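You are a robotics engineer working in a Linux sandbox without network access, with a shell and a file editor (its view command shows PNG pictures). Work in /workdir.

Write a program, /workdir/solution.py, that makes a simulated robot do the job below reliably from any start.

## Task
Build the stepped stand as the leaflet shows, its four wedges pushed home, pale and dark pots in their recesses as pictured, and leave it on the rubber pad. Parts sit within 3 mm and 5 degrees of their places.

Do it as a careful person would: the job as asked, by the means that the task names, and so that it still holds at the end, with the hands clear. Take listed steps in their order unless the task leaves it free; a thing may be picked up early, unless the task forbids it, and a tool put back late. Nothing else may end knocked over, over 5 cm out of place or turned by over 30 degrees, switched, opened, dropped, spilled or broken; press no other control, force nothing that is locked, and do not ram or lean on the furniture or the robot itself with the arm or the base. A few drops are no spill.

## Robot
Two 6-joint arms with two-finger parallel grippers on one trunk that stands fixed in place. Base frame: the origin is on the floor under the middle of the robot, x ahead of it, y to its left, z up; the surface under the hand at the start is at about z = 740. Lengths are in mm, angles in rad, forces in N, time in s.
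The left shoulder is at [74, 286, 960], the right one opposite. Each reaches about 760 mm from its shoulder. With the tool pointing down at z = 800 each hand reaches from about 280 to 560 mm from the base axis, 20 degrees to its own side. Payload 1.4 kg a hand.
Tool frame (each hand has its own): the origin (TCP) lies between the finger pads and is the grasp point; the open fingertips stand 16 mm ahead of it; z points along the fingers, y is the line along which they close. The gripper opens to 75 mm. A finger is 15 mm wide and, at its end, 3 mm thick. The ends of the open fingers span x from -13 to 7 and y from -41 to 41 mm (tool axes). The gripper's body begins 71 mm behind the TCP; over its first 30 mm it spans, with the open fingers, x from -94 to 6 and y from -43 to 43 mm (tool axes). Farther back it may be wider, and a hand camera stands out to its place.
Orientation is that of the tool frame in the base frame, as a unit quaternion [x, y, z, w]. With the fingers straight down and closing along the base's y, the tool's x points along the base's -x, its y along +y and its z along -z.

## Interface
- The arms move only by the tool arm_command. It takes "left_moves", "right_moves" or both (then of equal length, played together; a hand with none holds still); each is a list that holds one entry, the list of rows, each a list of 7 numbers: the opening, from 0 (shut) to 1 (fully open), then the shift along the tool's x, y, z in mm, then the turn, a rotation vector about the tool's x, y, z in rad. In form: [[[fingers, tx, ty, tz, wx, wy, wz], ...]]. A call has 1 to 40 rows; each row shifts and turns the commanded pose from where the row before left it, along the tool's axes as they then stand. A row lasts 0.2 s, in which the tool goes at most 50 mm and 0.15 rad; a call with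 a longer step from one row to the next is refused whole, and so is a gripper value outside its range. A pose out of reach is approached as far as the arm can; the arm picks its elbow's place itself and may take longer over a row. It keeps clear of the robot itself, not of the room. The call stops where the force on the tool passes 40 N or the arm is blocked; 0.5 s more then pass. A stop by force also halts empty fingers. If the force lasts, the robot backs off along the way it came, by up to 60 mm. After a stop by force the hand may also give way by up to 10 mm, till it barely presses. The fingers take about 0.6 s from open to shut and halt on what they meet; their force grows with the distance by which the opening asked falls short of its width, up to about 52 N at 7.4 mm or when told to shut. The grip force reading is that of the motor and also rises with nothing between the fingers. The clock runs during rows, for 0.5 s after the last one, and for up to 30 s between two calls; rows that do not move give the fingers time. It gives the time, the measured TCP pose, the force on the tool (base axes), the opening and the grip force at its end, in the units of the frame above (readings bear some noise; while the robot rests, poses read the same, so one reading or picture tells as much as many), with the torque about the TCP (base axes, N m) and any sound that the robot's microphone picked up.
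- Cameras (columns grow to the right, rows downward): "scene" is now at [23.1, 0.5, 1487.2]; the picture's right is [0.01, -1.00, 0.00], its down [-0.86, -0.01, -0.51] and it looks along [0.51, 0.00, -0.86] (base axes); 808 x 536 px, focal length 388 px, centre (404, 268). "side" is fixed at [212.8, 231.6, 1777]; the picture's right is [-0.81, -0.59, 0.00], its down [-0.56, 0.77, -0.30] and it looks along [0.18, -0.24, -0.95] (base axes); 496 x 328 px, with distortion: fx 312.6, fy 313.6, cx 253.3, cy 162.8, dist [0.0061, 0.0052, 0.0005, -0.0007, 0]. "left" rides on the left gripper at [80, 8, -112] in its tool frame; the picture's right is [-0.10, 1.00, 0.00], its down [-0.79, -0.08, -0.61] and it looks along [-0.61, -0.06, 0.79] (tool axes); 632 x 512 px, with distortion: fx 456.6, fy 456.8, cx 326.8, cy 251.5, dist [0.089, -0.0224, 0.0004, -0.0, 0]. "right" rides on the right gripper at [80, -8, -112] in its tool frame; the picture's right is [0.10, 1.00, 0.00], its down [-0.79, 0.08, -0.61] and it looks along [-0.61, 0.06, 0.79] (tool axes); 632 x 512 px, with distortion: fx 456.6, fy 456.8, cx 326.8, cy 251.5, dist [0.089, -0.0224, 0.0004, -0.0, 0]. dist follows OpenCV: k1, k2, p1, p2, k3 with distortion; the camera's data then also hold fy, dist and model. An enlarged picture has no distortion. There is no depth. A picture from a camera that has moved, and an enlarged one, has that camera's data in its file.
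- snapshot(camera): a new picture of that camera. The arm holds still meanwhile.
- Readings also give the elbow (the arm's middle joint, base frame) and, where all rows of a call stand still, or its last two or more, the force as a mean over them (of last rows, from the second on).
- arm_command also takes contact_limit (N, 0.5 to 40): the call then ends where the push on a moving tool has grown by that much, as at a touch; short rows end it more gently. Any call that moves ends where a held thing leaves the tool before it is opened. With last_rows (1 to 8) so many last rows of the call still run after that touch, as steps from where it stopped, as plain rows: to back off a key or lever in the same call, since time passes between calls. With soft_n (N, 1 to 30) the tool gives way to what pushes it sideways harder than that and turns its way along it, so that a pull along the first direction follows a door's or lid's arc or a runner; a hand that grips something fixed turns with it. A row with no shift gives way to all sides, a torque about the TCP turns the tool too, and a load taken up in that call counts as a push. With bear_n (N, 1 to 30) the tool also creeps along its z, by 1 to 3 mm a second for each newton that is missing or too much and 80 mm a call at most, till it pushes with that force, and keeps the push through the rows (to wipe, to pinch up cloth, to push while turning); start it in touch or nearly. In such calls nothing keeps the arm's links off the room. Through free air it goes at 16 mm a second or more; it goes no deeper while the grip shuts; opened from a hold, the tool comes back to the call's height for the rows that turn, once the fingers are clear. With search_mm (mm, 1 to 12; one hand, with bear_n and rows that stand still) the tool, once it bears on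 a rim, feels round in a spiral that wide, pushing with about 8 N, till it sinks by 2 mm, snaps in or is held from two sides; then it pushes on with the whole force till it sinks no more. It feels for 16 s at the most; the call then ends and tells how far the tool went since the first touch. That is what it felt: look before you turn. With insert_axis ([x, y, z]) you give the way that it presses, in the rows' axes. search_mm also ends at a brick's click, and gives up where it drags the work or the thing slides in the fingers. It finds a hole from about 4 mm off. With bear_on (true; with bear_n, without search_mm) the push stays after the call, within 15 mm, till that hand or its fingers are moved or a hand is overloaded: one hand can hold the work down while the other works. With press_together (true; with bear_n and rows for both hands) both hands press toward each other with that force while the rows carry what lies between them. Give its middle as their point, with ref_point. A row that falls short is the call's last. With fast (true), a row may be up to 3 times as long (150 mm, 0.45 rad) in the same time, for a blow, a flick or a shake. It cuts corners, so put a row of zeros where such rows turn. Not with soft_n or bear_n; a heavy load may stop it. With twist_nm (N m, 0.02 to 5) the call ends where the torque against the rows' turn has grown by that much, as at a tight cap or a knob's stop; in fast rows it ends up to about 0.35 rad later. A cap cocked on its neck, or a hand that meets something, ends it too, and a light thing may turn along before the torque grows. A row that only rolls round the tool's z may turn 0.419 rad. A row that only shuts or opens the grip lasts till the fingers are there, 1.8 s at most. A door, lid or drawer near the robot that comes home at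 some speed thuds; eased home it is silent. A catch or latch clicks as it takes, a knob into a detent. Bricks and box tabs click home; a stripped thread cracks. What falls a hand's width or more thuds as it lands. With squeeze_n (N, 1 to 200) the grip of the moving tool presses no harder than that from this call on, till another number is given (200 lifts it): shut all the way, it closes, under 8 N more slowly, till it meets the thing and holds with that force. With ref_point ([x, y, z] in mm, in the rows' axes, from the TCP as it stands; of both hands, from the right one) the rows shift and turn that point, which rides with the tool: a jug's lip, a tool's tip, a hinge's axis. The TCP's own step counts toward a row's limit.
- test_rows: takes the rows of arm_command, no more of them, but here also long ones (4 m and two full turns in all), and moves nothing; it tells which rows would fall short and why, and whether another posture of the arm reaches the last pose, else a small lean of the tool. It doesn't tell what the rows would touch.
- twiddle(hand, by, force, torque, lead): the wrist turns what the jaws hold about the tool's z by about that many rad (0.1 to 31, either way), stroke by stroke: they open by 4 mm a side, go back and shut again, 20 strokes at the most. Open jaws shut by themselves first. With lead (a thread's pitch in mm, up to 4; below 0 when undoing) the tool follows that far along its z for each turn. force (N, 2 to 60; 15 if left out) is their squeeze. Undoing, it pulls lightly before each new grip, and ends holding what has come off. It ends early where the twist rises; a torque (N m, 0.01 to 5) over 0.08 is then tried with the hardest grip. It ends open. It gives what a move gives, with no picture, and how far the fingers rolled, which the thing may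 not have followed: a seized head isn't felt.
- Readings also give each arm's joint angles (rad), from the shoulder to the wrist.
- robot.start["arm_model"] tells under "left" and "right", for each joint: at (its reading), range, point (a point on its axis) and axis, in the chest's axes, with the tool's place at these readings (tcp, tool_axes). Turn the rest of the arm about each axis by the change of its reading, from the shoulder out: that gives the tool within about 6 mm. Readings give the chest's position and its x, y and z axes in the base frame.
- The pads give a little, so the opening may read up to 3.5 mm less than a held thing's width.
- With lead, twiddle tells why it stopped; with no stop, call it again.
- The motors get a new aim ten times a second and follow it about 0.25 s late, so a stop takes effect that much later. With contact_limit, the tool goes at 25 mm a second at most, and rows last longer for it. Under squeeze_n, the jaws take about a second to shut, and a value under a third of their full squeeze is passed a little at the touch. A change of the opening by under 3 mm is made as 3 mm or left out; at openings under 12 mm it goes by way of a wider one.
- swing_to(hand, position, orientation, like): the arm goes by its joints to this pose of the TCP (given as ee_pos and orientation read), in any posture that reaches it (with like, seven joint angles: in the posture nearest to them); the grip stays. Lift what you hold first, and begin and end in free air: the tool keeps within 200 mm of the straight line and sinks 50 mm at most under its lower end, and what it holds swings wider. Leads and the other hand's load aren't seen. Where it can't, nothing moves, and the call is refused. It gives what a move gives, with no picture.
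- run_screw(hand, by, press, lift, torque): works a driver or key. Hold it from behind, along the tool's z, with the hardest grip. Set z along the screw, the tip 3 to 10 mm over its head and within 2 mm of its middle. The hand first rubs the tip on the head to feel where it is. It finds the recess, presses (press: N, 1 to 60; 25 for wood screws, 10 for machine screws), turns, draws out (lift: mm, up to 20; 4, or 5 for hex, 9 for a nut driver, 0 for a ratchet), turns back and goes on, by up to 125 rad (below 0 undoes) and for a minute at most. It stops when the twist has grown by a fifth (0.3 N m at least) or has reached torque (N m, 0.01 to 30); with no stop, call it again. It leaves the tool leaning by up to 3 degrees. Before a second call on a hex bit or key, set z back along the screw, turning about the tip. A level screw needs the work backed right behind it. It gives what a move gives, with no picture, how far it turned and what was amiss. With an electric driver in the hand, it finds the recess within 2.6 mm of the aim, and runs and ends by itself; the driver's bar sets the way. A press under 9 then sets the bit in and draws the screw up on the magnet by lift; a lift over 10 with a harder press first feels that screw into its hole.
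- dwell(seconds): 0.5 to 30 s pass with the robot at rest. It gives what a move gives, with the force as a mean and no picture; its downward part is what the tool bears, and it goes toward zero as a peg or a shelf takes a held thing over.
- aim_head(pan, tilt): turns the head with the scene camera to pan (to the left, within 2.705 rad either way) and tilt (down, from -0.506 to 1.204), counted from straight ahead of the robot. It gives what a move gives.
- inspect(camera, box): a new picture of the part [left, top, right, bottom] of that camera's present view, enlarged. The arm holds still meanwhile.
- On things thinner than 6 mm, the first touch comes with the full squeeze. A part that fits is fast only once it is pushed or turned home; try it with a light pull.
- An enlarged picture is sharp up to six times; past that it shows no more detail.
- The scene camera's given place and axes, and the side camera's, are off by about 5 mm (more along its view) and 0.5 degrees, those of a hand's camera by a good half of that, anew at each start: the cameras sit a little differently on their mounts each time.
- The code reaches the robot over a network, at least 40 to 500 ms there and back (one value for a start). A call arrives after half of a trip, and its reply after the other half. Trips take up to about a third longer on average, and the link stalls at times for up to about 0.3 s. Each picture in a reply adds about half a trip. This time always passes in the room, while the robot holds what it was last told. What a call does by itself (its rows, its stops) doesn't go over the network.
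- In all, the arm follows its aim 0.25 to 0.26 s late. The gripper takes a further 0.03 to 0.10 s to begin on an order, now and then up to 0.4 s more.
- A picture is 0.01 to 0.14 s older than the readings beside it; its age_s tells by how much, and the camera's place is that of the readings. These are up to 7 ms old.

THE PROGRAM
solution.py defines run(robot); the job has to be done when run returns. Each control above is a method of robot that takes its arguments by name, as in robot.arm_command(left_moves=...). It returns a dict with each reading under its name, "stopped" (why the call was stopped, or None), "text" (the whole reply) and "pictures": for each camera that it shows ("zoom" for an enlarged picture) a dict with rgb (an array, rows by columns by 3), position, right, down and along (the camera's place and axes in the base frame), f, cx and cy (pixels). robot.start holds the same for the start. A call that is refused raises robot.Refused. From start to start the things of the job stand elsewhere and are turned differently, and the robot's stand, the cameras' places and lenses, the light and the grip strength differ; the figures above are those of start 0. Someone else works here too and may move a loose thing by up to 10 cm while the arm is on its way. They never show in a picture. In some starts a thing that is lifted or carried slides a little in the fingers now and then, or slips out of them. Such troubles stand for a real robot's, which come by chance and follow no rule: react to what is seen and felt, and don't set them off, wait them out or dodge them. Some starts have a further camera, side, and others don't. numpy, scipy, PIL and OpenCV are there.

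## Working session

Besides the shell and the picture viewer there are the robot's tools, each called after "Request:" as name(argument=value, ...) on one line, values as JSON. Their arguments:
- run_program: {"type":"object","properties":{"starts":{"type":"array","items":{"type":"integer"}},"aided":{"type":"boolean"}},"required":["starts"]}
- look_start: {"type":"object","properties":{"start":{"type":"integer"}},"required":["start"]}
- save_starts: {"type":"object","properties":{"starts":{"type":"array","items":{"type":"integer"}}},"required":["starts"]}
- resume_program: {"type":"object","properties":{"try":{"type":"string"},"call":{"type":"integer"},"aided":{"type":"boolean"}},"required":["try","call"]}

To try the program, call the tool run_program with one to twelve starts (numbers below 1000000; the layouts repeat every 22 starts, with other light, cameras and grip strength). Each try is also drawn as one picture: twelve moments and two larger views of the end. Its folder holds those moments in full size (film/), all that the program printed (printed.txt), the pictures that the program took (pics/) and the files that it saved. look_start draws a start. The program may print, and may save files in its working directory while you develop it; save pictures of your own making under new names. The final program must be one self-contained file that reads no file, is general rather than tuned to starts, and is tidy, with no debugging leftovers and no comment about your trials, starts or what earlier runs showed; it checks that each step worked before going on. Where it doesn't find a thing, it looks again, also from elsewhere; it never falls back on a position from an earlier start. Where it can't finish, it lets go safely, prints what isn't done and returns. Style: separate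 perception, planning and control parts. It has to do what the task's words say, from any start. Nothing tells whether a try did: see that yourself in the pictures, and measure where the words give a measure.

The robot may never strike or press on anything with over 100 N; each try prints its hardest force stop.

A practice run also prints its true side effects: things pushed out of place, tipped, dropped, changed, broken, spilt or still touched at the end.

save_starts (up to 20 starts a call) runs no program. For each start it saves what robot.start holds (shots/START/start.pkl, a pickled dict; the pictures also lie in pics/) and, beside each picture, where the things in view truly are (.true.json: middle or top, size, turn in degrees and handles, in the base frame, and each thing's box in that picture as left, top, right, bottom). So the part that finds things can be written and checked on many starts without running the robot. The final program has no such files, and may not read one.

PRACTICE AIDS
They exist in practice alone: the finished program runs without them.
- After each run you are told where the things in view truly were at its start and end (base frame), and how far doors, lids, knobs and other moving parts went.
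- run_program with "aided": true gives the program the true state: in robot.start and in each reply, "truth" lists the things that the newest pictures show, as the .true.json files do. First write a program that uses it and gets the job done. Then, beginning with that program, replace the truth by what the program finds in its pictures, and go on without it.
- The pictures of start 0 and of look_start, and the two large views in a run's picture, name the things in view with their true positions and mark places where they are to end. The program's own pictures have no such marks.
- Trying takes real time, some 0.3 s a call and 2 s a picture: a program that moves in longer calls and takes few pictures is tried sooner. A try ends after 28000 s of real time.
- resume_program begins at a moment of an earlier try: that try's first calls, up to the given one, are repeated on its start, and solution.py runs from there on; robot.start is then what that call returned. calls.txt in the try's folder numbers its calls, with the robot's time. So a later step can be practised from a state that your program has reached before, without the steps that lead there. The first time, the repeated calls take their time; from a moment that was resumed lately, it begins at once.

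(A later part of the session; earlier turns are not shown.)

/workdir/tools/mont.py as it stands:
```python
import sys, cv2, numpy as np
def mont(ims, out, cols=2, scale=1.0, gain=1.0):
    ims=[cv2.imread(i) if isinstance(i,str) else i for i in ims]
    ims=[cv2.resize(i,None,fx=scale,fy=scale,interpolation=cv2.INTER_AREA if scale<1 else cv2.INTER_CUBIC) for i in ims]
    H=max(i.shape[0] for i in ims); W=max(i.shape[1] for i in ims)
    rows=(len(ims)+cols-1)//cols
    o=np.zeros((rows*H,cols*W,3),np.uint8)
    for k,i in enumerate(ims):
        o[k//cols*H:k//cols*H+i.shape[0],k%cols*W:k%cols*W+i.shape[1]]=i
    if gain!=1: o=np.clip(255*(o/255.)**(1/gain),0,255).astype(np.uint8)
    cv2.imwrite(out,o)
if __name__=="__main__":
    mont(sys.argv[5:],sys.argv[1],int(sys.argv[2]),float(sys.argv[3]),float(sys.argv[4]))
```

```bash
cd /workdir; ls; ls src exp tools runs; wc -l src/* exp/* tools/*; nproc; free -g
```

```text
exp
pics
runs
shots
solution.py
src
start0
tools
exp:
e1.py
e2.py
e3.py
lib0.py

runs:
002_start7
003_start7
004_start7
005_start7
006_start0
006_start1
006_start2
006_start4
006_start7
006_start8

src:
a_geom.py
b_kin.py
c_shapes.py
d_vision.py

tools:
T4.npy
dev.py
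k1.py
k2.py
m1.py
m2.py
m3.py
mont.py
rect.py
scene7.py
t1.py
t2.py
   69 src/a_geom.py
   76 src/b_kin.py
  175 src/c_shapes.py
  255 src/d_vision.py
   22 exp/e1.py
   21 exp/e2.py
   30 exp/e3.py
   46 exp/lib0.py
    1 tools/T4.npy
   24 tools/dev.py
   13 tools/k1.py
    6 tools/k2.py
   12 tools/m1.py
   18 tools/m2.py
   12 tools/m3.py
   13 tools/mont.py
   30 tools/rect.py
   19 tools/scene7.py
   18 tools/t1.py
   10 tools/t2.py
  870 total
2
               total        used        free      shared  buff/cache   available
Mem:               3           0           3           0           0           3
Swap:              0           0           0
```

```bash
cd /workdir; cat src/a_geom.py src/b_kin.py src/c_shapes.py
```

```text
import functools
import math

import cv2
import numpy as np
from scipy.linalg import block_diag
from scipy.spatial.transform import Rotation

X, Y, Z = np.eye(3)


def unit(v):
    v = np.asarray(v, float)
    return v / np.linalg.norm(v)


def rot(v):
    """Rotation matrix of a rotation vector."""
    return cv2.Rodrigues(np.asarray(v, float))[0]


def rotvec(R):
    return Rotation.from_matrix(R[:3, :3]).as_rotvec()


def pose(p=(0, 0, 0), R=None):
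    T = np.eye(4)
    T[:3, 3] = p
    if R is not None:
        T[:3, :3] = R
    return T


def inv(T):
    R = T[:3, :3].T
    return pose(-R @ T[:3, 3], R)


def apply(T, points):
    return np.asarray(points, float) @ T[:3, :3].T + T[:3, 3]


def shifted(T, d):
    """The pose moved by d in the outer frame."""
    return pose(T[:3, 3] + np.asarray(d, float), T[:3, :3])


def turned(T, w, about):
    """The pose turned by the rotation vector w about a point, both in the outer frame."""
    R = rot(w)
    return pose(about + R @ (T[:3, 3] - about), R @ T[:3, :3])


def gap(A, B):
    """Shift and turn, in the outer frame, that take pose A to pose B."""
    return B[:3, 3] - A[:3, 3], rotvec(B[:3, :3] @ A[:3, :3].T)


def between(A, B, s):
    d, w = gap(A, B)
    return pose(A[:3, 3] + s * d, rot(s * w) @ A[:3, :3])


def yaw_of(T):
    return math.atan2(T[1, 0], T[0, 0])


def wrap(a, period=2 * math.pi):
    return (a + period / 2) % period - period / 2


class Kinematics:
    """Closed-form kinematics of one arm: a yaw joint, three pitch joints and a two-joint wrist."""

    def __init__(self, model, chest):
        keep = [0, 1, 3, 4, 5, 6]
        self.at = np.array(model["at"])[keep]
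        self.limits = np.array(model["range"])[keep]
        self.points = np.array(model["point"])[keep] + chest
        self.axes = np.array([unit(model["axis"][i]) for i in keep])
        u, _, vt = np.linalg.svd(np.array(model["tool_axes"]).T)
        self.home = pose(np.array(model["tcp"]) + chest, u @ vt)
        p, a = self.points, self.axes
        wrist = p[4] + a[4] * ((p[5] - p[4]) @ a[4])
        self.wrist_in_tool = apply(inv(self.home), wrist)
        self.base = p[0]
        out = np.cross(a[1], Z)
        self.shoulder = np.array([(p[1] - p[0]) @ out, p[1][2]])
        self.lengths = [np.linalg.norm(v) for v in (p[2] - p[1], p[3] - p[2], wrist - p[3])]
        self.bend = math.atan2((p[3] - p[2]) @ out, (p[3] - p[2])[2]) - self.at[1] - self.at[2]
        self.signs = np.sign([a[0][2], a[4] @ out, -a[5] @ self.home[:3, 2]])

    def frames(self, q):
        """The motion of each link from the model's posture to posture q."""
        T, result = np.eye(4), []
        for p, a, angle in zip(self.points, self.axes, np.asarray(q) - self.at):
            R = rot(a * angle)
            T = T @ pose(p - R @ p, R)
            result.append(T)
        return result

    def forward(self, q):
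        return self.frames(q)[-1] @ self.home

    def joint_places(self, q):
        return np.array([apply(T, p) for T, p in zip(self.frames(q), self.points)])

    def jacobian(self, q):
        frames = self.frames(q)
        tcp = (frames[-1] @ self.home)[:3, 3]
        axes = np.array([T[:3, :3] @ a for T, a in zip(frames, self.axes)])
        places = np.array([apply(T, p) for T, p in zip(frames, self.points)])
        return np.vstack([np.cross(axes, tcp - places).T, axes.T])

    def inverse(self, T):
        """Joint angles for a tool pose, or None where it is too far or too near."""
        wrist = apply(T, self.wrist_in_tool)
        dx, dy = wrist[:2] - self.base[:2]
        heading = math.atan2(dy, dx)
        out = np.array([math.cos(heading), math.sin(heading), 0.0])
        side = np.array([-out[1], out[0], 0.0])
        z = T[:3, 2]
        pitch = math.atan2(z @ out, z[2]) % (2 * math.pi)
        upper, fore, drop = self.lengths
        r = math.hypot(dx, dy) - self.shoulder[0] - drop * math.sin(pitch)
        h = wrist[2] - self.shoulder[1] - drop * math.cos(pitch)
        c = (r * r + h * h - upper ** 2 - fore ** 2) / (2 * upper * fore)
        if abs(c) >= 1:
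            return None
        elbow = math.acos(c)
        q2 = math.atan2(r, h) - math.atan2(fore * math.sin(elbow), upper + fore * c)
        q3 = elbow - self.bend
        swing = math.asin(max(-1.0, min(1.0, z @ side)))
        back = math.cos(pitch) * out - math.sin(pitch) * Z
        roll = math.atan2(np.cross(back, T[:3, 0]) @ z, back @ T[:3, 0])
        return np.array([self.signs[0] * heading, q2, q3, pitch - q2 - q3,
                         math.pi / 2 + self.signs[1] * swing, -self.signs[2] * roll])

    def slack(self, T):
        """How far, in rad, the posture for a pose keeps from the joints' ends; below 0 if out of reach."""
        q = self.inverse(T)
        if q is None:
            return -1.0
        straight = 0.5 * (q[2] + self.bend - 0.15)
        return float(min((q - self.limits[:, 0]).min(), (self.limits[:, 1] - q).min(), straight))


# ---------------------------------------------------------------- the kit and the robot as solids

FACES = np.array([(0, 3, 2, 1), (4, 5, 6, 7), (0, 1, 5, 4), (1, 2, 6, 5), (2, 3, 7, 6), (3, 0, 4, 7)])
RIDGES = [(i, (i + 1) % 4) for i in range(4)] + [(4 + i, 4 + (i + 1) % 4) for i in range(4)] \
    + [(i, i + 4) for i in range(4)]
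WOOD, GREY, GREEN = 1, 0, -1


def prism(quad, axis, low, high):
    """A four-cornered outline drawn out along an axis."""
    return np.array([np.insert(np.asarray(c, float), axis, level) for level in (low, high) for c in quad])


def block(x, y, z):
    return prism([(x[0], y[0]), (x[1], y[0]), (x[1], y[1]), (x[0], y[1])], 2, *z)


def loft(*levels):
    """Solids between rectangles (x range, y range, z) stacked along z."""
    rings = [block(x, y, (z, z))[:4] for x, y, z in levels]
    return [np.vstack(pair) for pair in zip(rings, rings[1:])]


def mirrored(solids, axis):
    flip = np.where(np.arange(3) == axis, -1.0, 1.0)
    return list(solids) + [s * flip for s in solids]


def planes_of(solids):
    quads = solids[:, FACES]
    normals = np.cross(quads[:, :, 2] - quads[:, :, 0], quads[:, :, 3] - quads[:, :, 1])
    normals /= np.linalg.norm(normals, axis=-1, keepdims=True)
    middles = quads.mean(2)
    normals *= np.sign(((middles - solids.mean(1)[:, None]) * normals).sum(-1))[..., None]
    return normals, (normals * middles).sum(-1)


class Shape:
    """A union of convex six-sided solids."""

    def __init__(self, solids, tint=WOOD, spacing=4.0, hull=None):
        self.solids = np.array(solids, float)
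        self.normals, self.offsets = planes_of(self.solids)
        self.tint, self.spacing = tint, spacing
        corners = self.solids.reshape(-1, 3)
        self.low, self.high = corners.min(0), corners.max(0)
        self.middle = (self.low + self.high) / 2
        self.corners = block(*zip(self.low, self.high))
        self.hull = hull or self

    def distance(self, points):
        """A lower bound of the distance from the shape; below 0 inside."""
        heights = points @ self.normals.reshape(-1, 3).T - self.offsets.ravel()
        return heights.reshape(len(points), -1, 6).max(2).min(1)

    def pierce(self, origin, rays):
        """How far along each ray it first meets the shape, and the normal there."""
        slope = (rays @ self.normals.reshape(-1, 3).T).reshape(len(rays), -1, 6)
        slope = np.where(np.abs(slope) < 1e-9, 1e-9, slope)
        t = (self.offsets - self.normals @ origin) / slope
        entries = np.where(slope < 0, t, -np.inf)
        entry, leave = entries.max(2), np.where(slope > 0, t, np.inf).min(2)
        entry = np.where((entry <= leave) & (entry > 0), entry, np.inf)
        rows, solid = np.arange(len(rays)), entry.argmin(1)
        return entry[rows, solid], self.normals[solid, entries[rows, solid].argmax(1)]

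    def _ridge_points(self, spacing, ends):
        points, tangents = [], []
        for solid in self.solids:
            for i, j in RIDGES:
                run = solid[j] - solid[i]
                n = max(1, round(np.linalg.norm(run) / spacing))
                s = np.linspace(0, 1, n + 1) if ends else (np.arange(n) + 0.5) / n
                points.append(solid[i] + s[:, None] * run)
                tangents.append(np.tile(unit(run), (len(s), 1)))
        return np.vstack(points), np.vstack(tangents)

    def edges(self):
        """Points on the creases of the surface, with the creases' directions."""
        points, tangents = self._ridge_points(self.spacing, ends=False)
        u = np.cross(tangents, (0.37, 0.59, 0.72))
        u /= np.linalg.norm(u, axis=1, keepdims=True)
        v = np.cross(tangents, u)
        inside = np.mean([self.distance(points + 0.1 * (math.cos(a) * u + math.sin(a) * v)) < 1e-6
                          for a in np.linspace(0, 2 * math.pi, 24, endpoint=False)], axis=0)
        crease = np.flatnonzero((np.abs(inside - 0.5) > 0.1) & (inside < 0.9))
        _, first = np.unique(np.round(points[crease], 1), axis=0, return_index=True)
        return points[crease[first]], tangents[crease[first]]

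    def outline(self):
        """Points along all ridges, for clearance tests."""
        points, _ = self._ridge_points(9.0, ends=True)
        _, first = np.unique(np.round(points / 3), axis=0, return_index=True)
        return points[first]


TABLE_Z, PAD_Z = 740.0, 744.0
BOARD_Y = 86.0
STEP_X, STEP_Z = (-74.5, -12.5, 49.5), (58.0, 90.0, 122.0)
MORTISE_X, MORTISE_Z = (-64.5, 59.5), 28.0
POST_X, SLOT_Z = 93.0, 185.0
TENON_END = 124.0
RECESS_Y, RECESS_Z = 40.0, 6.0
NOTCH_DEPTH = 10.0


def board_shape():
    def slab(x, z):
        return block(x, (-6, 6), z)

    a, b = MORTISE_X
    low, high = MORTISE_Z - 6.8, MORTISE_Z + 6.8
    solids = [slab((-105.5, 105.5), (0, low)), slab((-105.5, 105.5), (high, STEP_Z[0]))]
    solids += [slab(x, (low, high)) for x in ((-105.5, a - 10.8), (a + 10.8, b - 10.8), (b + 10.8, 105.5))]
    solids += [slab((STEP_X[i] - 31, 105.5), STEP_Z[i - 1:i + 1]) for i in (1, 2)]
    for x, z in zip(STEP_X, STEP_Z):
        solids += loft(*(((x - half, x + half), (-6, 6), z + up) for half, up in ((10, 0), (10, 8), (8, 10))))
    solids += [slab((80.5, 105.5), (STEP_Z[2], SLOT_Z))]
    solids += [slab(x, (SLOT_Z, 205)) for x in ((80.5, POST_X - 3.8), (POST_X + 3.8, 105.5))]
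    return Shape(solids)


def stretcher_shape():
    z = (-6, 6)
    end = [block((-10, 10), (80, 91), z), block((-10, 10), (108.3, 121), z),
           prism([(-10, 121), (10, 121), (7, TENON_END), (-7, TENON_END)], 2, *z)]
    end += mirrored([block((4.2, 10), (91, 108.3), z)], 0)
    return Shape([block((-16, 16), (-80, 80), z)] + mirrored(end, 1), spacing=3.0)


def shelf_shape():
    x, z = (-29, 29), (0, 10)
    half = [block(x, (60, BOARD_Y - 6.8), z), block(x, (BOARD_Y + 6.8, 108), z), block((-20, 20), (20, 60), (0, RECESS_Z))]
    half += mirrored([block((20, 29), (20, 60), z), block((10.8, 29), (BOARD_Y - 6.8, BOARD_Y + 6.8), z)], 0)
    return Shape([block(x, (-20, 20), z)] + mirrored(half, 1))


def sign_shape():
    x, z = (-3, 3), (0, NOTCH_DEPTH)
    return Shape([block(x, (-108, 108), (NOTCH_DEPTH, 46)), block(x, (6.8 - BOARD_Y, BOARD_Y - 6.8), z)]
                 + mirrored([block(x, (BOARD_Y + 6.8, 108), z)], 1), GREEN)


def pot_shape():
    def half(z):
        return 19.2 + 4.8 * z / 55

    def panel(low, high):
        """A piece of one wall between two levels (y range, z)."""
        return loft(*(((half(z) - 3, half(z)), y, z) for y, z in (low, high)))

    rim = 49.0
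    wall = panel(((-half(0), half(0)), 0), ((-half(rim), half(rim)), rim))
    wall += mirrored(panel(((half(rim) - 8, half(rim)), rim), ((half(55) - 4, half(55)), 55)), 1)
    solids = [s @ rot(Z * k * math.pi / 2).T for k in range(4) for s in wall]
    solids.append(block((-18, 18), (-18, 18), (0, 3)))
    return Shape(solids, spacing=3.0, hull=Shape(loft(*(((-half(z), half(z)),) * 2 + (z,) for z in (0, 55)))))


BOARD, STRETCHER, SHELF, SIGN, POT = board_shape(), stretcher_shape(), shelf_shape(), sign_shape(), pot_shape()
WEDGE = Shape(loft(((-7, 7), (-3.5, 3.5), 0), ((-10, 10), (-3.5, 3.5), 40)), spacing=1.5)
PAD = Shape([block((-125, 125), (-135, 135), (-4, 0))], GREY, spacing=5.0)
TABLE = Shape([block((-170, 520), (-450, 1200), (-40, -4))], GREEN)
RACK = Shape([block((-82, 82), (-42, 42), (0, 5))] + [block((-82, 82), y, (5, 20)) for y in ((-42, -32.8), (-19.2, 19.2), (32.8, 42))])
WEDGE_HOLDER = Shape([block((-18, 18), (-68, 68), (0, 19))])
SIGN_HOLDER = Shape(mirrored([block((3.8, 13), (-50, 50), (0, 14))], 0))

FINGER = Shape(loft(((-5, 5), (0, 3), 16), ((-20, 5), (0, 6), 0), ((-60, 5), (1, 22), -42), ((-97, 5), (2, 30), -59),
                    ((-97, 5), (2, 30), -70)), GREY, spacing=1.5)
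PALM = Shape([block((-97, 6), (-45, 45), (-92, -60)), block((-74, -14), (-30, 30), (-200, -92)),
              block((-14, 70), (-14, 14), (-128, -118))], GREY)
```

```bash
cd /workdir; cat src/d_vision.py; cat exp/lib0.py exp/e3.py tools/dev.py
```

```text
# ---------------------------------------------------------------- perception: fitting solids to pictures

def spread(shift, turn):
    """Covariance of a pose from standard deviations in mm and degrees along its own axes."""
    return np.diag(np.concatenate([np.broadcast_to(shift, 3), np.radians(np.broadcast_to(turn, 3))]).astype(float) ** 2)


class Body:
    """A rigid thing. Its pose is held relative to what carries it, with a covariance along its own axes."""

    def __init__(self, name, shape, local, parent=None, doubt=None):
        self.name, self.shape, self.local, self.parent = name, shape, local, parent
        self.doubt = spread(0.1, 0.02) if doubt is None else doubt

    @property
    def T(self):
        return self.local if self.parent is None else self.parent.T @ self.local

    @T.setter
    def T(self, T):
        self.local = T if self.parent is None else inv(self.parent.T) @ T

    def attach(self, parent):
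        T, self.parent = self.T, parent
        self.T = T

    def chain(self):
        return [self] + (self.parent.chain() if self.parent else [])

    def at(self, point):
        return apply(self.T, point)


class View:
    """One picture with its lens; the camera is a body."""

    def __init__(self, picture, camera):
        self.camera = camera
        self.rgb = np.asarray(picture["rgb"])
        self.size = np.array(self.rgb.shape[1::-1])
        self.focal = np.array([picture["f"], picture.get("fy", picture["f"])], float)
        self.centre = np.array([picture["cx"], picture["cy"]], float) - 0.5
        self.dist = np.array(picture.get("dist", np.zeros(5)), float)
        self.tones = np.log(cv2.GaussianBlur(self.rgb.astype(np.float32), (0, 0), 0.9) + 12)

    def project(self, points):
        """Pixels of points in the room, and their depths."""
        q = apply(inv(self.camera.T), points)
        depth = np.maximum(q[..., 2], 1e-3)
        x, y = np.clip(q[..., 0] / depth, -2, 2), np.clip(q[..., 1] / depth, -2, 2)
        k1, k2, p1, p2, k3 = self.dist
        r2 = np.minimum(x * x + y * y, 1.5)
        gain = 1 + r2 * (k1 + r2 * (k2 + r2 * k3))
        bent = np.stack([x * gain + 2 * p1 * x * y + p2 * (r2 + 2 * x * x),
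                         y * gain + 2 * p2 * x * y + p1 * (r2 + 2 * y * y)], -1)
        return bent * self.focal + self.centre, q[..., 2]

    def shows(self, points, margin=4):
        pixels, depth = self.project(points)
        return (depth > 20) & (pixels > margin).all(-1) & (pixels < self.size - 1 - margin).all(-1)

    def sample(self, image, pixels):
        pixels = pixels.astype(np.float32)
        return cv2.remap(image, pixels[..., 0], pixels[..., 1], cv2.INTER_LINEAR, borderMode=cv2.BORDER_REPLICATE)


def first_hits(origin, targets, bodies):
    """For rays through the targets: the distance to the first body met, its index and the normal there."""
    rays = targets - origin
    rays /= np.linalg.norm(rays, axis=1, keepdims=True)
    nearest, which, normals = np.full(len(rays), np.inf), np.full(len(rays), -1), np.zeros_like(rays)
    for index, body in enumerate(bodies):
        T, shape = body.T, body.shape
        start, local = apply(inv(T), origin), rays @ T[:3, :3]
        with np.errstate(divide="ignore", invalid="ignore"):
            a, b = (shape.low - start) / local, (shape.high - start) / local
        entry, leave = np.minimum(a, b).max(1), np.maximum(a, b).min(1)
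        near = np.flatnonzero((entry <= leave) & (leave > 0) & (entry < nearest))
        if len(near):
            t, n = shape.pierce(start, local[near])
            closer = t < nearest[near]
            near = near[closer]
            nearest[near], which[near], normals[near] = t[closer], index, n[closer] @ T[:3, :3].T
    return nearest, which, normals


class Trace:
    """The creases of one body that one view should show, and the edges that the picture has across them."""

    def __init__(self, view, body, room, screens):
        self.view, self.body = view, body
        local, tangents = body.shape.edges
        T, eye = body.T, view.camera.T[:3, 3]
        points, tangents = apply(T, local), tangents @ T[:3, :3].T
        keep = np.flatnonzero(view.shows(points, margin=6))
        if len(keep):
            reach = np.linalg.norm(points[keep] - eye, axis=1)
            keep = keep[first_hits(eye, points[keep], room + screens)[0] > reach - 0.5]
        points, tangents = points[keep], tangents[keep]
        sight = points - eye
        reach = np.linalg.norm(sight, axis=1, keepdims=True)
        across = np.cross(sight / reach, tangents)
        lie = np.linalg.norm(across, axis=1, keepdims=True)
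        pixel = across / np.maximum(lie, 1e-6) * reach / view.focal[0]
        good = lie[:, 0] > 0.15
        self.warmer = self.brighter = np.zeros(0)
        if len(keep):
            sides = [first_hits(eye, points + k * pixel, room) for k in (-2.8, -0.3, 0.3, 2.8)]
            for (_, b0, n0), (_, b1, n1) in (sides[:2], sides[2:]):
                good &= (b0 == b1) & (np.linalg.norm(n0 - n1, axis=1) < 0.3)
            (d0, b0, n0), (d1, b1, n1) = sides[1:3]
            tints = np.array([b.shape.tint for b in room] + [np.nan])
            self.warmer = np.nan_to_num(np.sign(tints[b1] - tints[b0]))
            rise = n1[:, 2] - n0[:, 2]
            self.brighter = np.where((tints[b0] == tints[b1]) & (np.abs(rise) > 0.5), np.sign(rise), 0)
            good &= (tints[b0] != tints[b1]) | (np.linalg.norm(n0 - n1, axis=1) > 0.4)
        self.local, self.warmer, self.brighter = local[keep][good], self.warmer[good], self.brighter[good]
        points, tangents, pixel = points[good], tangents[good], pixel[good]
        self.start = view.project(points)[0]
        along = view.project(points + 0.1 * tangents)[0] - self.start
        self.along = along / np.linalg.norm(along, axis=1, keepdims=True)
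        self.normal = self.along[:, ::-1] * (1, -1)
        self.normal *= np.sign(((view.project(points + pixel)[0] - self.start) * self.normal).sum(1))[:, None]

    def __len__(self):
        return len(self.local)

    def linearise(self, free):
        """Each point's present offset along its normal, and how that changes with the free bodies' poses."""
        points = self.body.at(self.local)
        pixels = self.view.project(points)[0]
        pull = np.stack([((self.view.project(points + 0.05 * e)[0] - pixels) * self.normal).sum(1)
                         for e in np.eye(3)], 1) / 0.05
        J = np.zeros((len(points), 6 * len(free)))
        for i, body in enumerate(free):
            sign = (body in self.body.chain()) - (body in self.view.camera.chain())
            if sign:
                T = body.T
                J[:, 6 * i:6 * i + 6] = sign * np.hstack([pull @ T[:3, :3], np.cross(points - T[:3, 3], pull) @ T[:3, :3]])
        return ((pixels - self.start) * self.normal).sum(1), J

    def scan(self, radius):
        """Edge strength (0 to 1) along each normal, kept at its peaks only, and the peaks' exact places."""
        steps = np.arange(-radius - 2, radius + 3)
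        line = self.start[:, None] + steps[None, :, None] * self.normal[:, None]
        tones = np.mean([self.view.sample(self.view.tones, line + k * self.along[:, None]) for k in (-2, 0, 2)], 0)
        slope = (tones[:, 2:] - tones[:, :-2]) / 2
        light, warmth = slope.mean(2), slope[..., 0] - 0.7 * slope[..., 1] - 0.3 * slope[..., 2]
        size = np.sqrt(light ** 2 + 4 * warmth ** 2)
        before, here, after = size[:, :-2], size[:, 1:-1], size[:, 2:]
        peak = (here >= before) & (here > after)
        place = steps[2:-2] + np.where(peak, 0.5 * (before - after) / np.minimum(before - 2 * here + after, -1e-9), 0)
        wrong = (warmth[:, 1:-1] * self.warmer[:, None] < -0.002) | (light[:, 1:-1] * self.brighter[:, None] < 0)
        strength = here ** 2 / (here ** 2 + 0.03 ** 2)
        return np.where(peak, strength * np.where(wrong, 0.25, 1.0), 0), place


class Fit:
    """Moves the free bodies, within their doubts, until the creases of the seen ones lie on the pictures' edges."""

    def __init__(self, views, seen, free, room, screens=()):
        self.views, self.seen, self.free = views, seen, free
        self.room, self.screens = list(room), list(screens)
        self.origins = [b.local.copy() for b in free]
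        self.prior = block_diag(*(b.doubt for b in free))
        self.state = np.zeros(6 * len(free))
        self.posterior = self.prior
        self.traces = []

    def _set(self, state):
        self.state = state
        for body, origin, d in zip(self.free, self.origins, state.reshape(-1, 6)):
            body.local = origin @ pose(d[:3], rot(d[3:]))

    def _gather(self, radius=None):
        traces = (Trace(v, b, self.room, self.screens) for v in self.views for b in self.seen)
        self.traces = [t for t in traces if len(t) >= 4]
        if not self.traces:
            return False
        self.J = np.vstack([t.linearise(self.free)[1] for t in self.traces])
        self.unsure = np.sqrt(((self.J @ self.prior) * self.J).sum(1))
        self.radius = radius or int(np.clip(3 * np.percentile(self.unsure, 90) + 4, 6, 90))
        self.strength, self.place = (np.vstack(a) for a in zip(*(t.scan(self.radius) for t in self.traces)))
        self.share = np.concatenate([np.full(len(t), min(1.0, math.sqrt(40 / len(t)))) for t in self.traces])
        return True

    def _match(self, offset, width):
        """The best edge near each point: how far off it is and how much it counts."""
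        miss = self.place - offset[:, None]
        vote = self.strength * np.exp(-0.5 * (miss / width) ** 2)
        rows, best = np.arange(len(miss)), vote.argmax(1)
        return miss[rows, best], vote[rows, best]

    def _descend(self, step, widths):
        stiffness = np.linalg.inv(self.prior)
        for width in widths:
            miss, vote = self._match(self.J @ step, width)
            weighted = self.J.T * (vote * self.share / max(0.8, 0.7 * width) ** 2)
            posterior = np.linalg.inv(weighted @ self.J + stiffness)
            step = step + posterior @ (weighted @ miss - stiffness @ (self.state + step))
        total = self.state + step
        score = self._match(self.J @ step, 1.2)[1] @ self.share - 0.5 * total @ stiffness @ total
        return score, step, posterior

    def _guesses(self, count):
        """The most promising of many random poses drawn from the prior."""
        rng = np.random.default_rng(0)
        rows = rng.permutation(len(self.J))[:400]
        J, root = self.J[rows], np.linalg.cholesky(self.prior)
        scale = max(1.5, 0.22 * np.median(self.unsure))
        draws = rng.standard_normal((count, len(root))) * rng.uniform(0.5, 1.4, (count, 1))
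        for shrink in (1.0, 0.5):
            width = max(1.5, scale * shrink)
            span = np.arange(-self.radius, self.radius + 1)
            soft = np.max([np.roll(self.strength[rows], k, 1) * math.exp(-0.5 * (k / width) ** 2)
                           for k in range(-int(2 * width), int(2 * width) + 1)], 0)
            soft -= soft.mean(1, keepdims=True)
            columns = np.rint(draws @ (J @ root).T).astype(int) + self.radius
            gain = soft[np.arange(len(rows)), np.clip(columns, 0, len(span) - 1)] * ((columns >= 0) & (columns < len(span)))
            order = np.argsort(0.5 * (draws ** 2).sum(1) - gain @ self.share[rows])
            best = draws[order[:12]]
            draws = np.vstack([best, np.repeat(best, count // 24, 0)
                               + 0.22 * rng.standard_normal((count // 24 * 12, len(root)))])
        return best[:8] @ root.T, width

    def solve(self):
        if not self._gather():
            return self
        starts, width = [np.zeros_like(self.state)], 2.0
        if np.percentile(self.unsure, 80) > 2:
            guesses, width = self._guesses(3000)
            starts += list(guesses)
        widths = list(np.geomspace(1.5 * width, 1.2, 7))
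        self._set(self.state + max((self._descend(s, widths) for s in starts), key=lambda r: r[0])[1])
        for widths in ((2.0, 1.6, 1.3, 1.0, 1.0), (1.2, 1.0, 0.9, 0.9)):
            if self._gather(radius=6):
                _, step, self.posterior = self._descend(np.zeros_like(self.state), widths)
                self._set(self.state + step)
                self.votes = self._match(self.J @ step, 1.2)[1]
        return self

    def support(self, body=None, view=None):
        """How many crease points were in sight, and their mean edge strength."""
        owned = [np.full(len(t), body in (None, t.body) and view in (None, t.view)) for t in self.traces]
        votes = self.votes[np.concatenate(owned)] if owned else []
        return len(votes), float(np.mean(votes)) if len(votes) else 0.0

    def keep(self):
        for i, body in enumerate(self.free):
            body.doubt = self.posterior[6 * i:6 * i + 6, 6 * i:6 * i + 6] + spread(0.03, 0.01)

    def undo(self):
        self._set(np.zeros_like(self.state))
DOWN = np.array([[-1., 0, 0], [0, 1, 0], [0, 0, -1]])
def tool(p, yaw=0, lean=(0, 0)):
    """degrees; lean: fingers lean towards +x, +y"""
    l = np.radians(lean)
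    return pose(p, rot([l[1], -l[0], 0]) @ rot([0, 0, np.radians(yaw)]) @ DOWN)
def read_pose(r, h):
    return pose(r[h + "_ee_pos"], Rotation.from_quat(r[h + "_orientation"]).as_matrix())
class Bot:
    def __init__(s, robot):
        s.robot = robot; s.r = robot.start
        s.cmd = {h: read_pose(s.r, h) for h in ("left", "right")}
        s.grip = {h: (1.0 if s.r[h + "_opening"] > 70 else 0.0) for h in ("left", "right")}
        s.log = []
    def T(s, h): return read_pose(s.r, h)
    def go(s, h, T, grip=None, step=30, turn=0.12, **kw):
        if grip is not None: s.grip[h] = grip
        A = s.cmd[h]; d, w = gap(A, T)
        n = max(1, int(np.ceil(max(np.linalg.norm(d) / step, np.linalg.norm(w) / turn))))
        rows = []; P = A
        for i in range(1, n + 1):
            Q = between(A, T, i / n); D = inv(P) @ Q; P = Q
            rows.append([s.grip[h], *map(float, D[:3, 3]), *map(float, rotvec(D))])
        for i in range(0, n, 40):
            s.r = s.robot.arm_command(**{h + "_moves": [rows[i:i + 40]]}, **kw)
        s.cmd[h] = T
        if s.r["stopped"]:
            print("STOP", s.r["stopped"]); s.cmd[h] = s.T(h)
        d, w = gap(T, s.T(h))
        extra = [l for l in s.r["text"].split("\n") if not l.startswith(("t:", "left_", "right_", "chest", "head", "left joints", "right joints"))]
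        print(h, np.round(T[:3, 3]), "err", np.round(d, 1), np.round(np.degrees(w), 1), "q", s.r[h + "_joint angles"], "F", s.r[h + "_ft_force"], "open", s.r[h + "_opening"], extra)
        return s.r
    def shot(s, cam, box=None, tag=""):
        r = s.robot.inspect(camera=cam, box=[int(b) for b in box]) if box is not None else s.robot.snapshot(camera=cam)
        p = dict(list(r["pictures"].values())[0]); rgb = p.pop("rgb")
        s.log.append(dict(cam=cam, tag=tag, pic=p, r={k: v for k, v in s.r.items() if k != "pictures"}, truth=r.get("truth")))
        cv2.imwrite("s%03d.png" % (len(s.log) - 1), rgb[..., ::-1])
        import pickle; pickle.dump(s.log, open("log.pkl", "wb"))
        p = dict(p); p["rgb"] = rgb
        return p
def axes_pose(p, z, y):
    z = unit(z); y = unit(np.asarray(y, float) - z * (z @ np.asarray(y, float)))
    return pose(p, np.array([np.cross(y, z), y, z]).T)
def box_at(pic, P, half=67):
    q = np.array(P) - pic["position"]; d = q @ pic["along"]
    u = pic["f"] * (q @ pic["right"]) / d + pic["cx"]; v = pic["f"] * (q @ pic["down"]) / d + pic["cy"]
    return [u - half, v - half * 2 / 3, u + half, v + half * 2 / 3]
def box_of(pic, pts):
    q = np.array(pts, float) - pic["position"]; d = q @ pic["along"]
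    u = pic["f"] * (q @ pic["right"]) / d + pic["cx"]; v = pic["f"] * (q @ pic["down"]) / d + pic["cy"]
    return [max(0, u.min()), max(0, v.min()), min(808, u.max()), min(536, v.max())]
def run(robot):
    b = Bot(robot)
    pad = np.array([t for t in robot.start["truth"] if "pad" in t["name"]][0]["top"])
    b.go("left", tool((300, 400, 985), 0, (15, 0)), grip=0.1)
    b.go("right", tool((290, pad[1] - 360, 1010), 0, (15, 0)), grip=0.1)
    b.r = robot.aim_head(pan=float(np.arctan2(pad[1], pad[0])), tilt=1.04)
    sc = b.shot("scene")
    def tile(x, y, z=(0, 60)): b.shot("scene", box_of(sc, [pad + (i, j, k) for i in x for j in y for k in z]))
    tile((-160, 280), (100, 450), (0, 10)); tile((-140, 220), (-150, 150)); tile((-160, 330), (-450, -130)); tile((240, 330), (-220, 200), (0, 280))
    tile((260, 300), (-170, -30), (0, 80))
    if TOUR:
        K = {h: Kinematics(robot.start["arm_model"][h], np.array(robot.start["chest position"])) for h in ("left", "right")}
        rng = np.random.default_rng(int(pad[0] + pad[1] + robot.start["pictures"]["scene"]["f"]))
        for h in ("left", "right"):
            n = 0
            if h == "right": b.go(h, tool((330, pad[1] - 200, 1010), 0, (15, 0))); b.go(h, tool((330, pad[1] - 20, 1010), 0, (15, 0)))
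            else: b.go(h, tool((350, pad[1] + 200, 950), 0, (15, 0)))
            while n < 22:
                yaw = rng.uniform(-100, 40) if h == "left" else rng.uniform(-40, 100); a = rng.uniform(0, 40)
                y = rng.uniform(20, 280) if h == "left" else rng.uniform(0, 70)
                p = pad + (rng.uniform(0, 120), y, rng.uniform(60, 220))
                T = tool(p, yaw, (a * np.cos(np.radians(yaw)), a * np.sin(np.radians(yaw))))
                if min(K[h].slack(between(b.cmd[h], T, s)) for s in np.linspace(0.1, 1, 10)) < 0.05: continue
                n += 1; b.go(h, T); b.shot(h)
                if n % 4 == 0: b.go(h, shifted(T, rng.normal(0, 3, 3))); b.shot(h)
            if h == "left": b.go(h, tool((350, pad[1] + 200, 950), 0, (15, 0))); b.go("left", tool((300, 400, 985), 0, (15, 0)))
import glob, pickle, time, json, sys
for _f in sorted(glob.glob('/workdir/src/*.py')): exec(compile(open(_f).read(), _f, 'exec'))
from mont import mont
np.set_printoptions(precision=2, suppress=True, linewidth=200)
def camT(p):
    R=np.array([p['right'],p['down'],p['along']]).T
    u,_,vt=np.linalg.svd(R); return pose(p['position'],u@vt)
def load(run):
    d=glob.glob('/workdir/runs/%03d_*'%run)[0] if isinstance(run,int) else run
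    L=pickle.load(open(d+'/log.pkl','rb'))
    for i,l in enumerate(L): l['pic']['rgb']=cv2.imread(d+'/s%03d.png'%i)[...,::-1].copy()
    return L
def draw(fit, view, scale=1.0, gain=1.3):
    im=np.clip(255*(view.rgb[...,::-1]/255.)**(1/gain),0,255).astype(np.uint8)
    im=cv2.resize(im,None,fx=scale,fy=scale,interpolation=cv2.INTER_CUBIC); k=0
    for t in fit.traces:
        v=fit.votes[k:k+len(t)]; k+=len(t)
        if t.view is not view: continue
        for p,s in zip(view.project(t.body.at(t.local))[0],v):
            c=(0,255,0) if s>0.5 else (0,255,255) if s>0.2 else (0,0,255)
            cv2.circle(im,tuple(np.rint(((p+.5)*scale-.5)*16).astype(int)),16,c,-1,cv2.LINE_AA,4)
    return im
def show(b):
    T=b.T; return '%s %s %s'%(b.name,np.round(T[:3,3],2),np.round(np.degrees(rotvec(T)),2))
```

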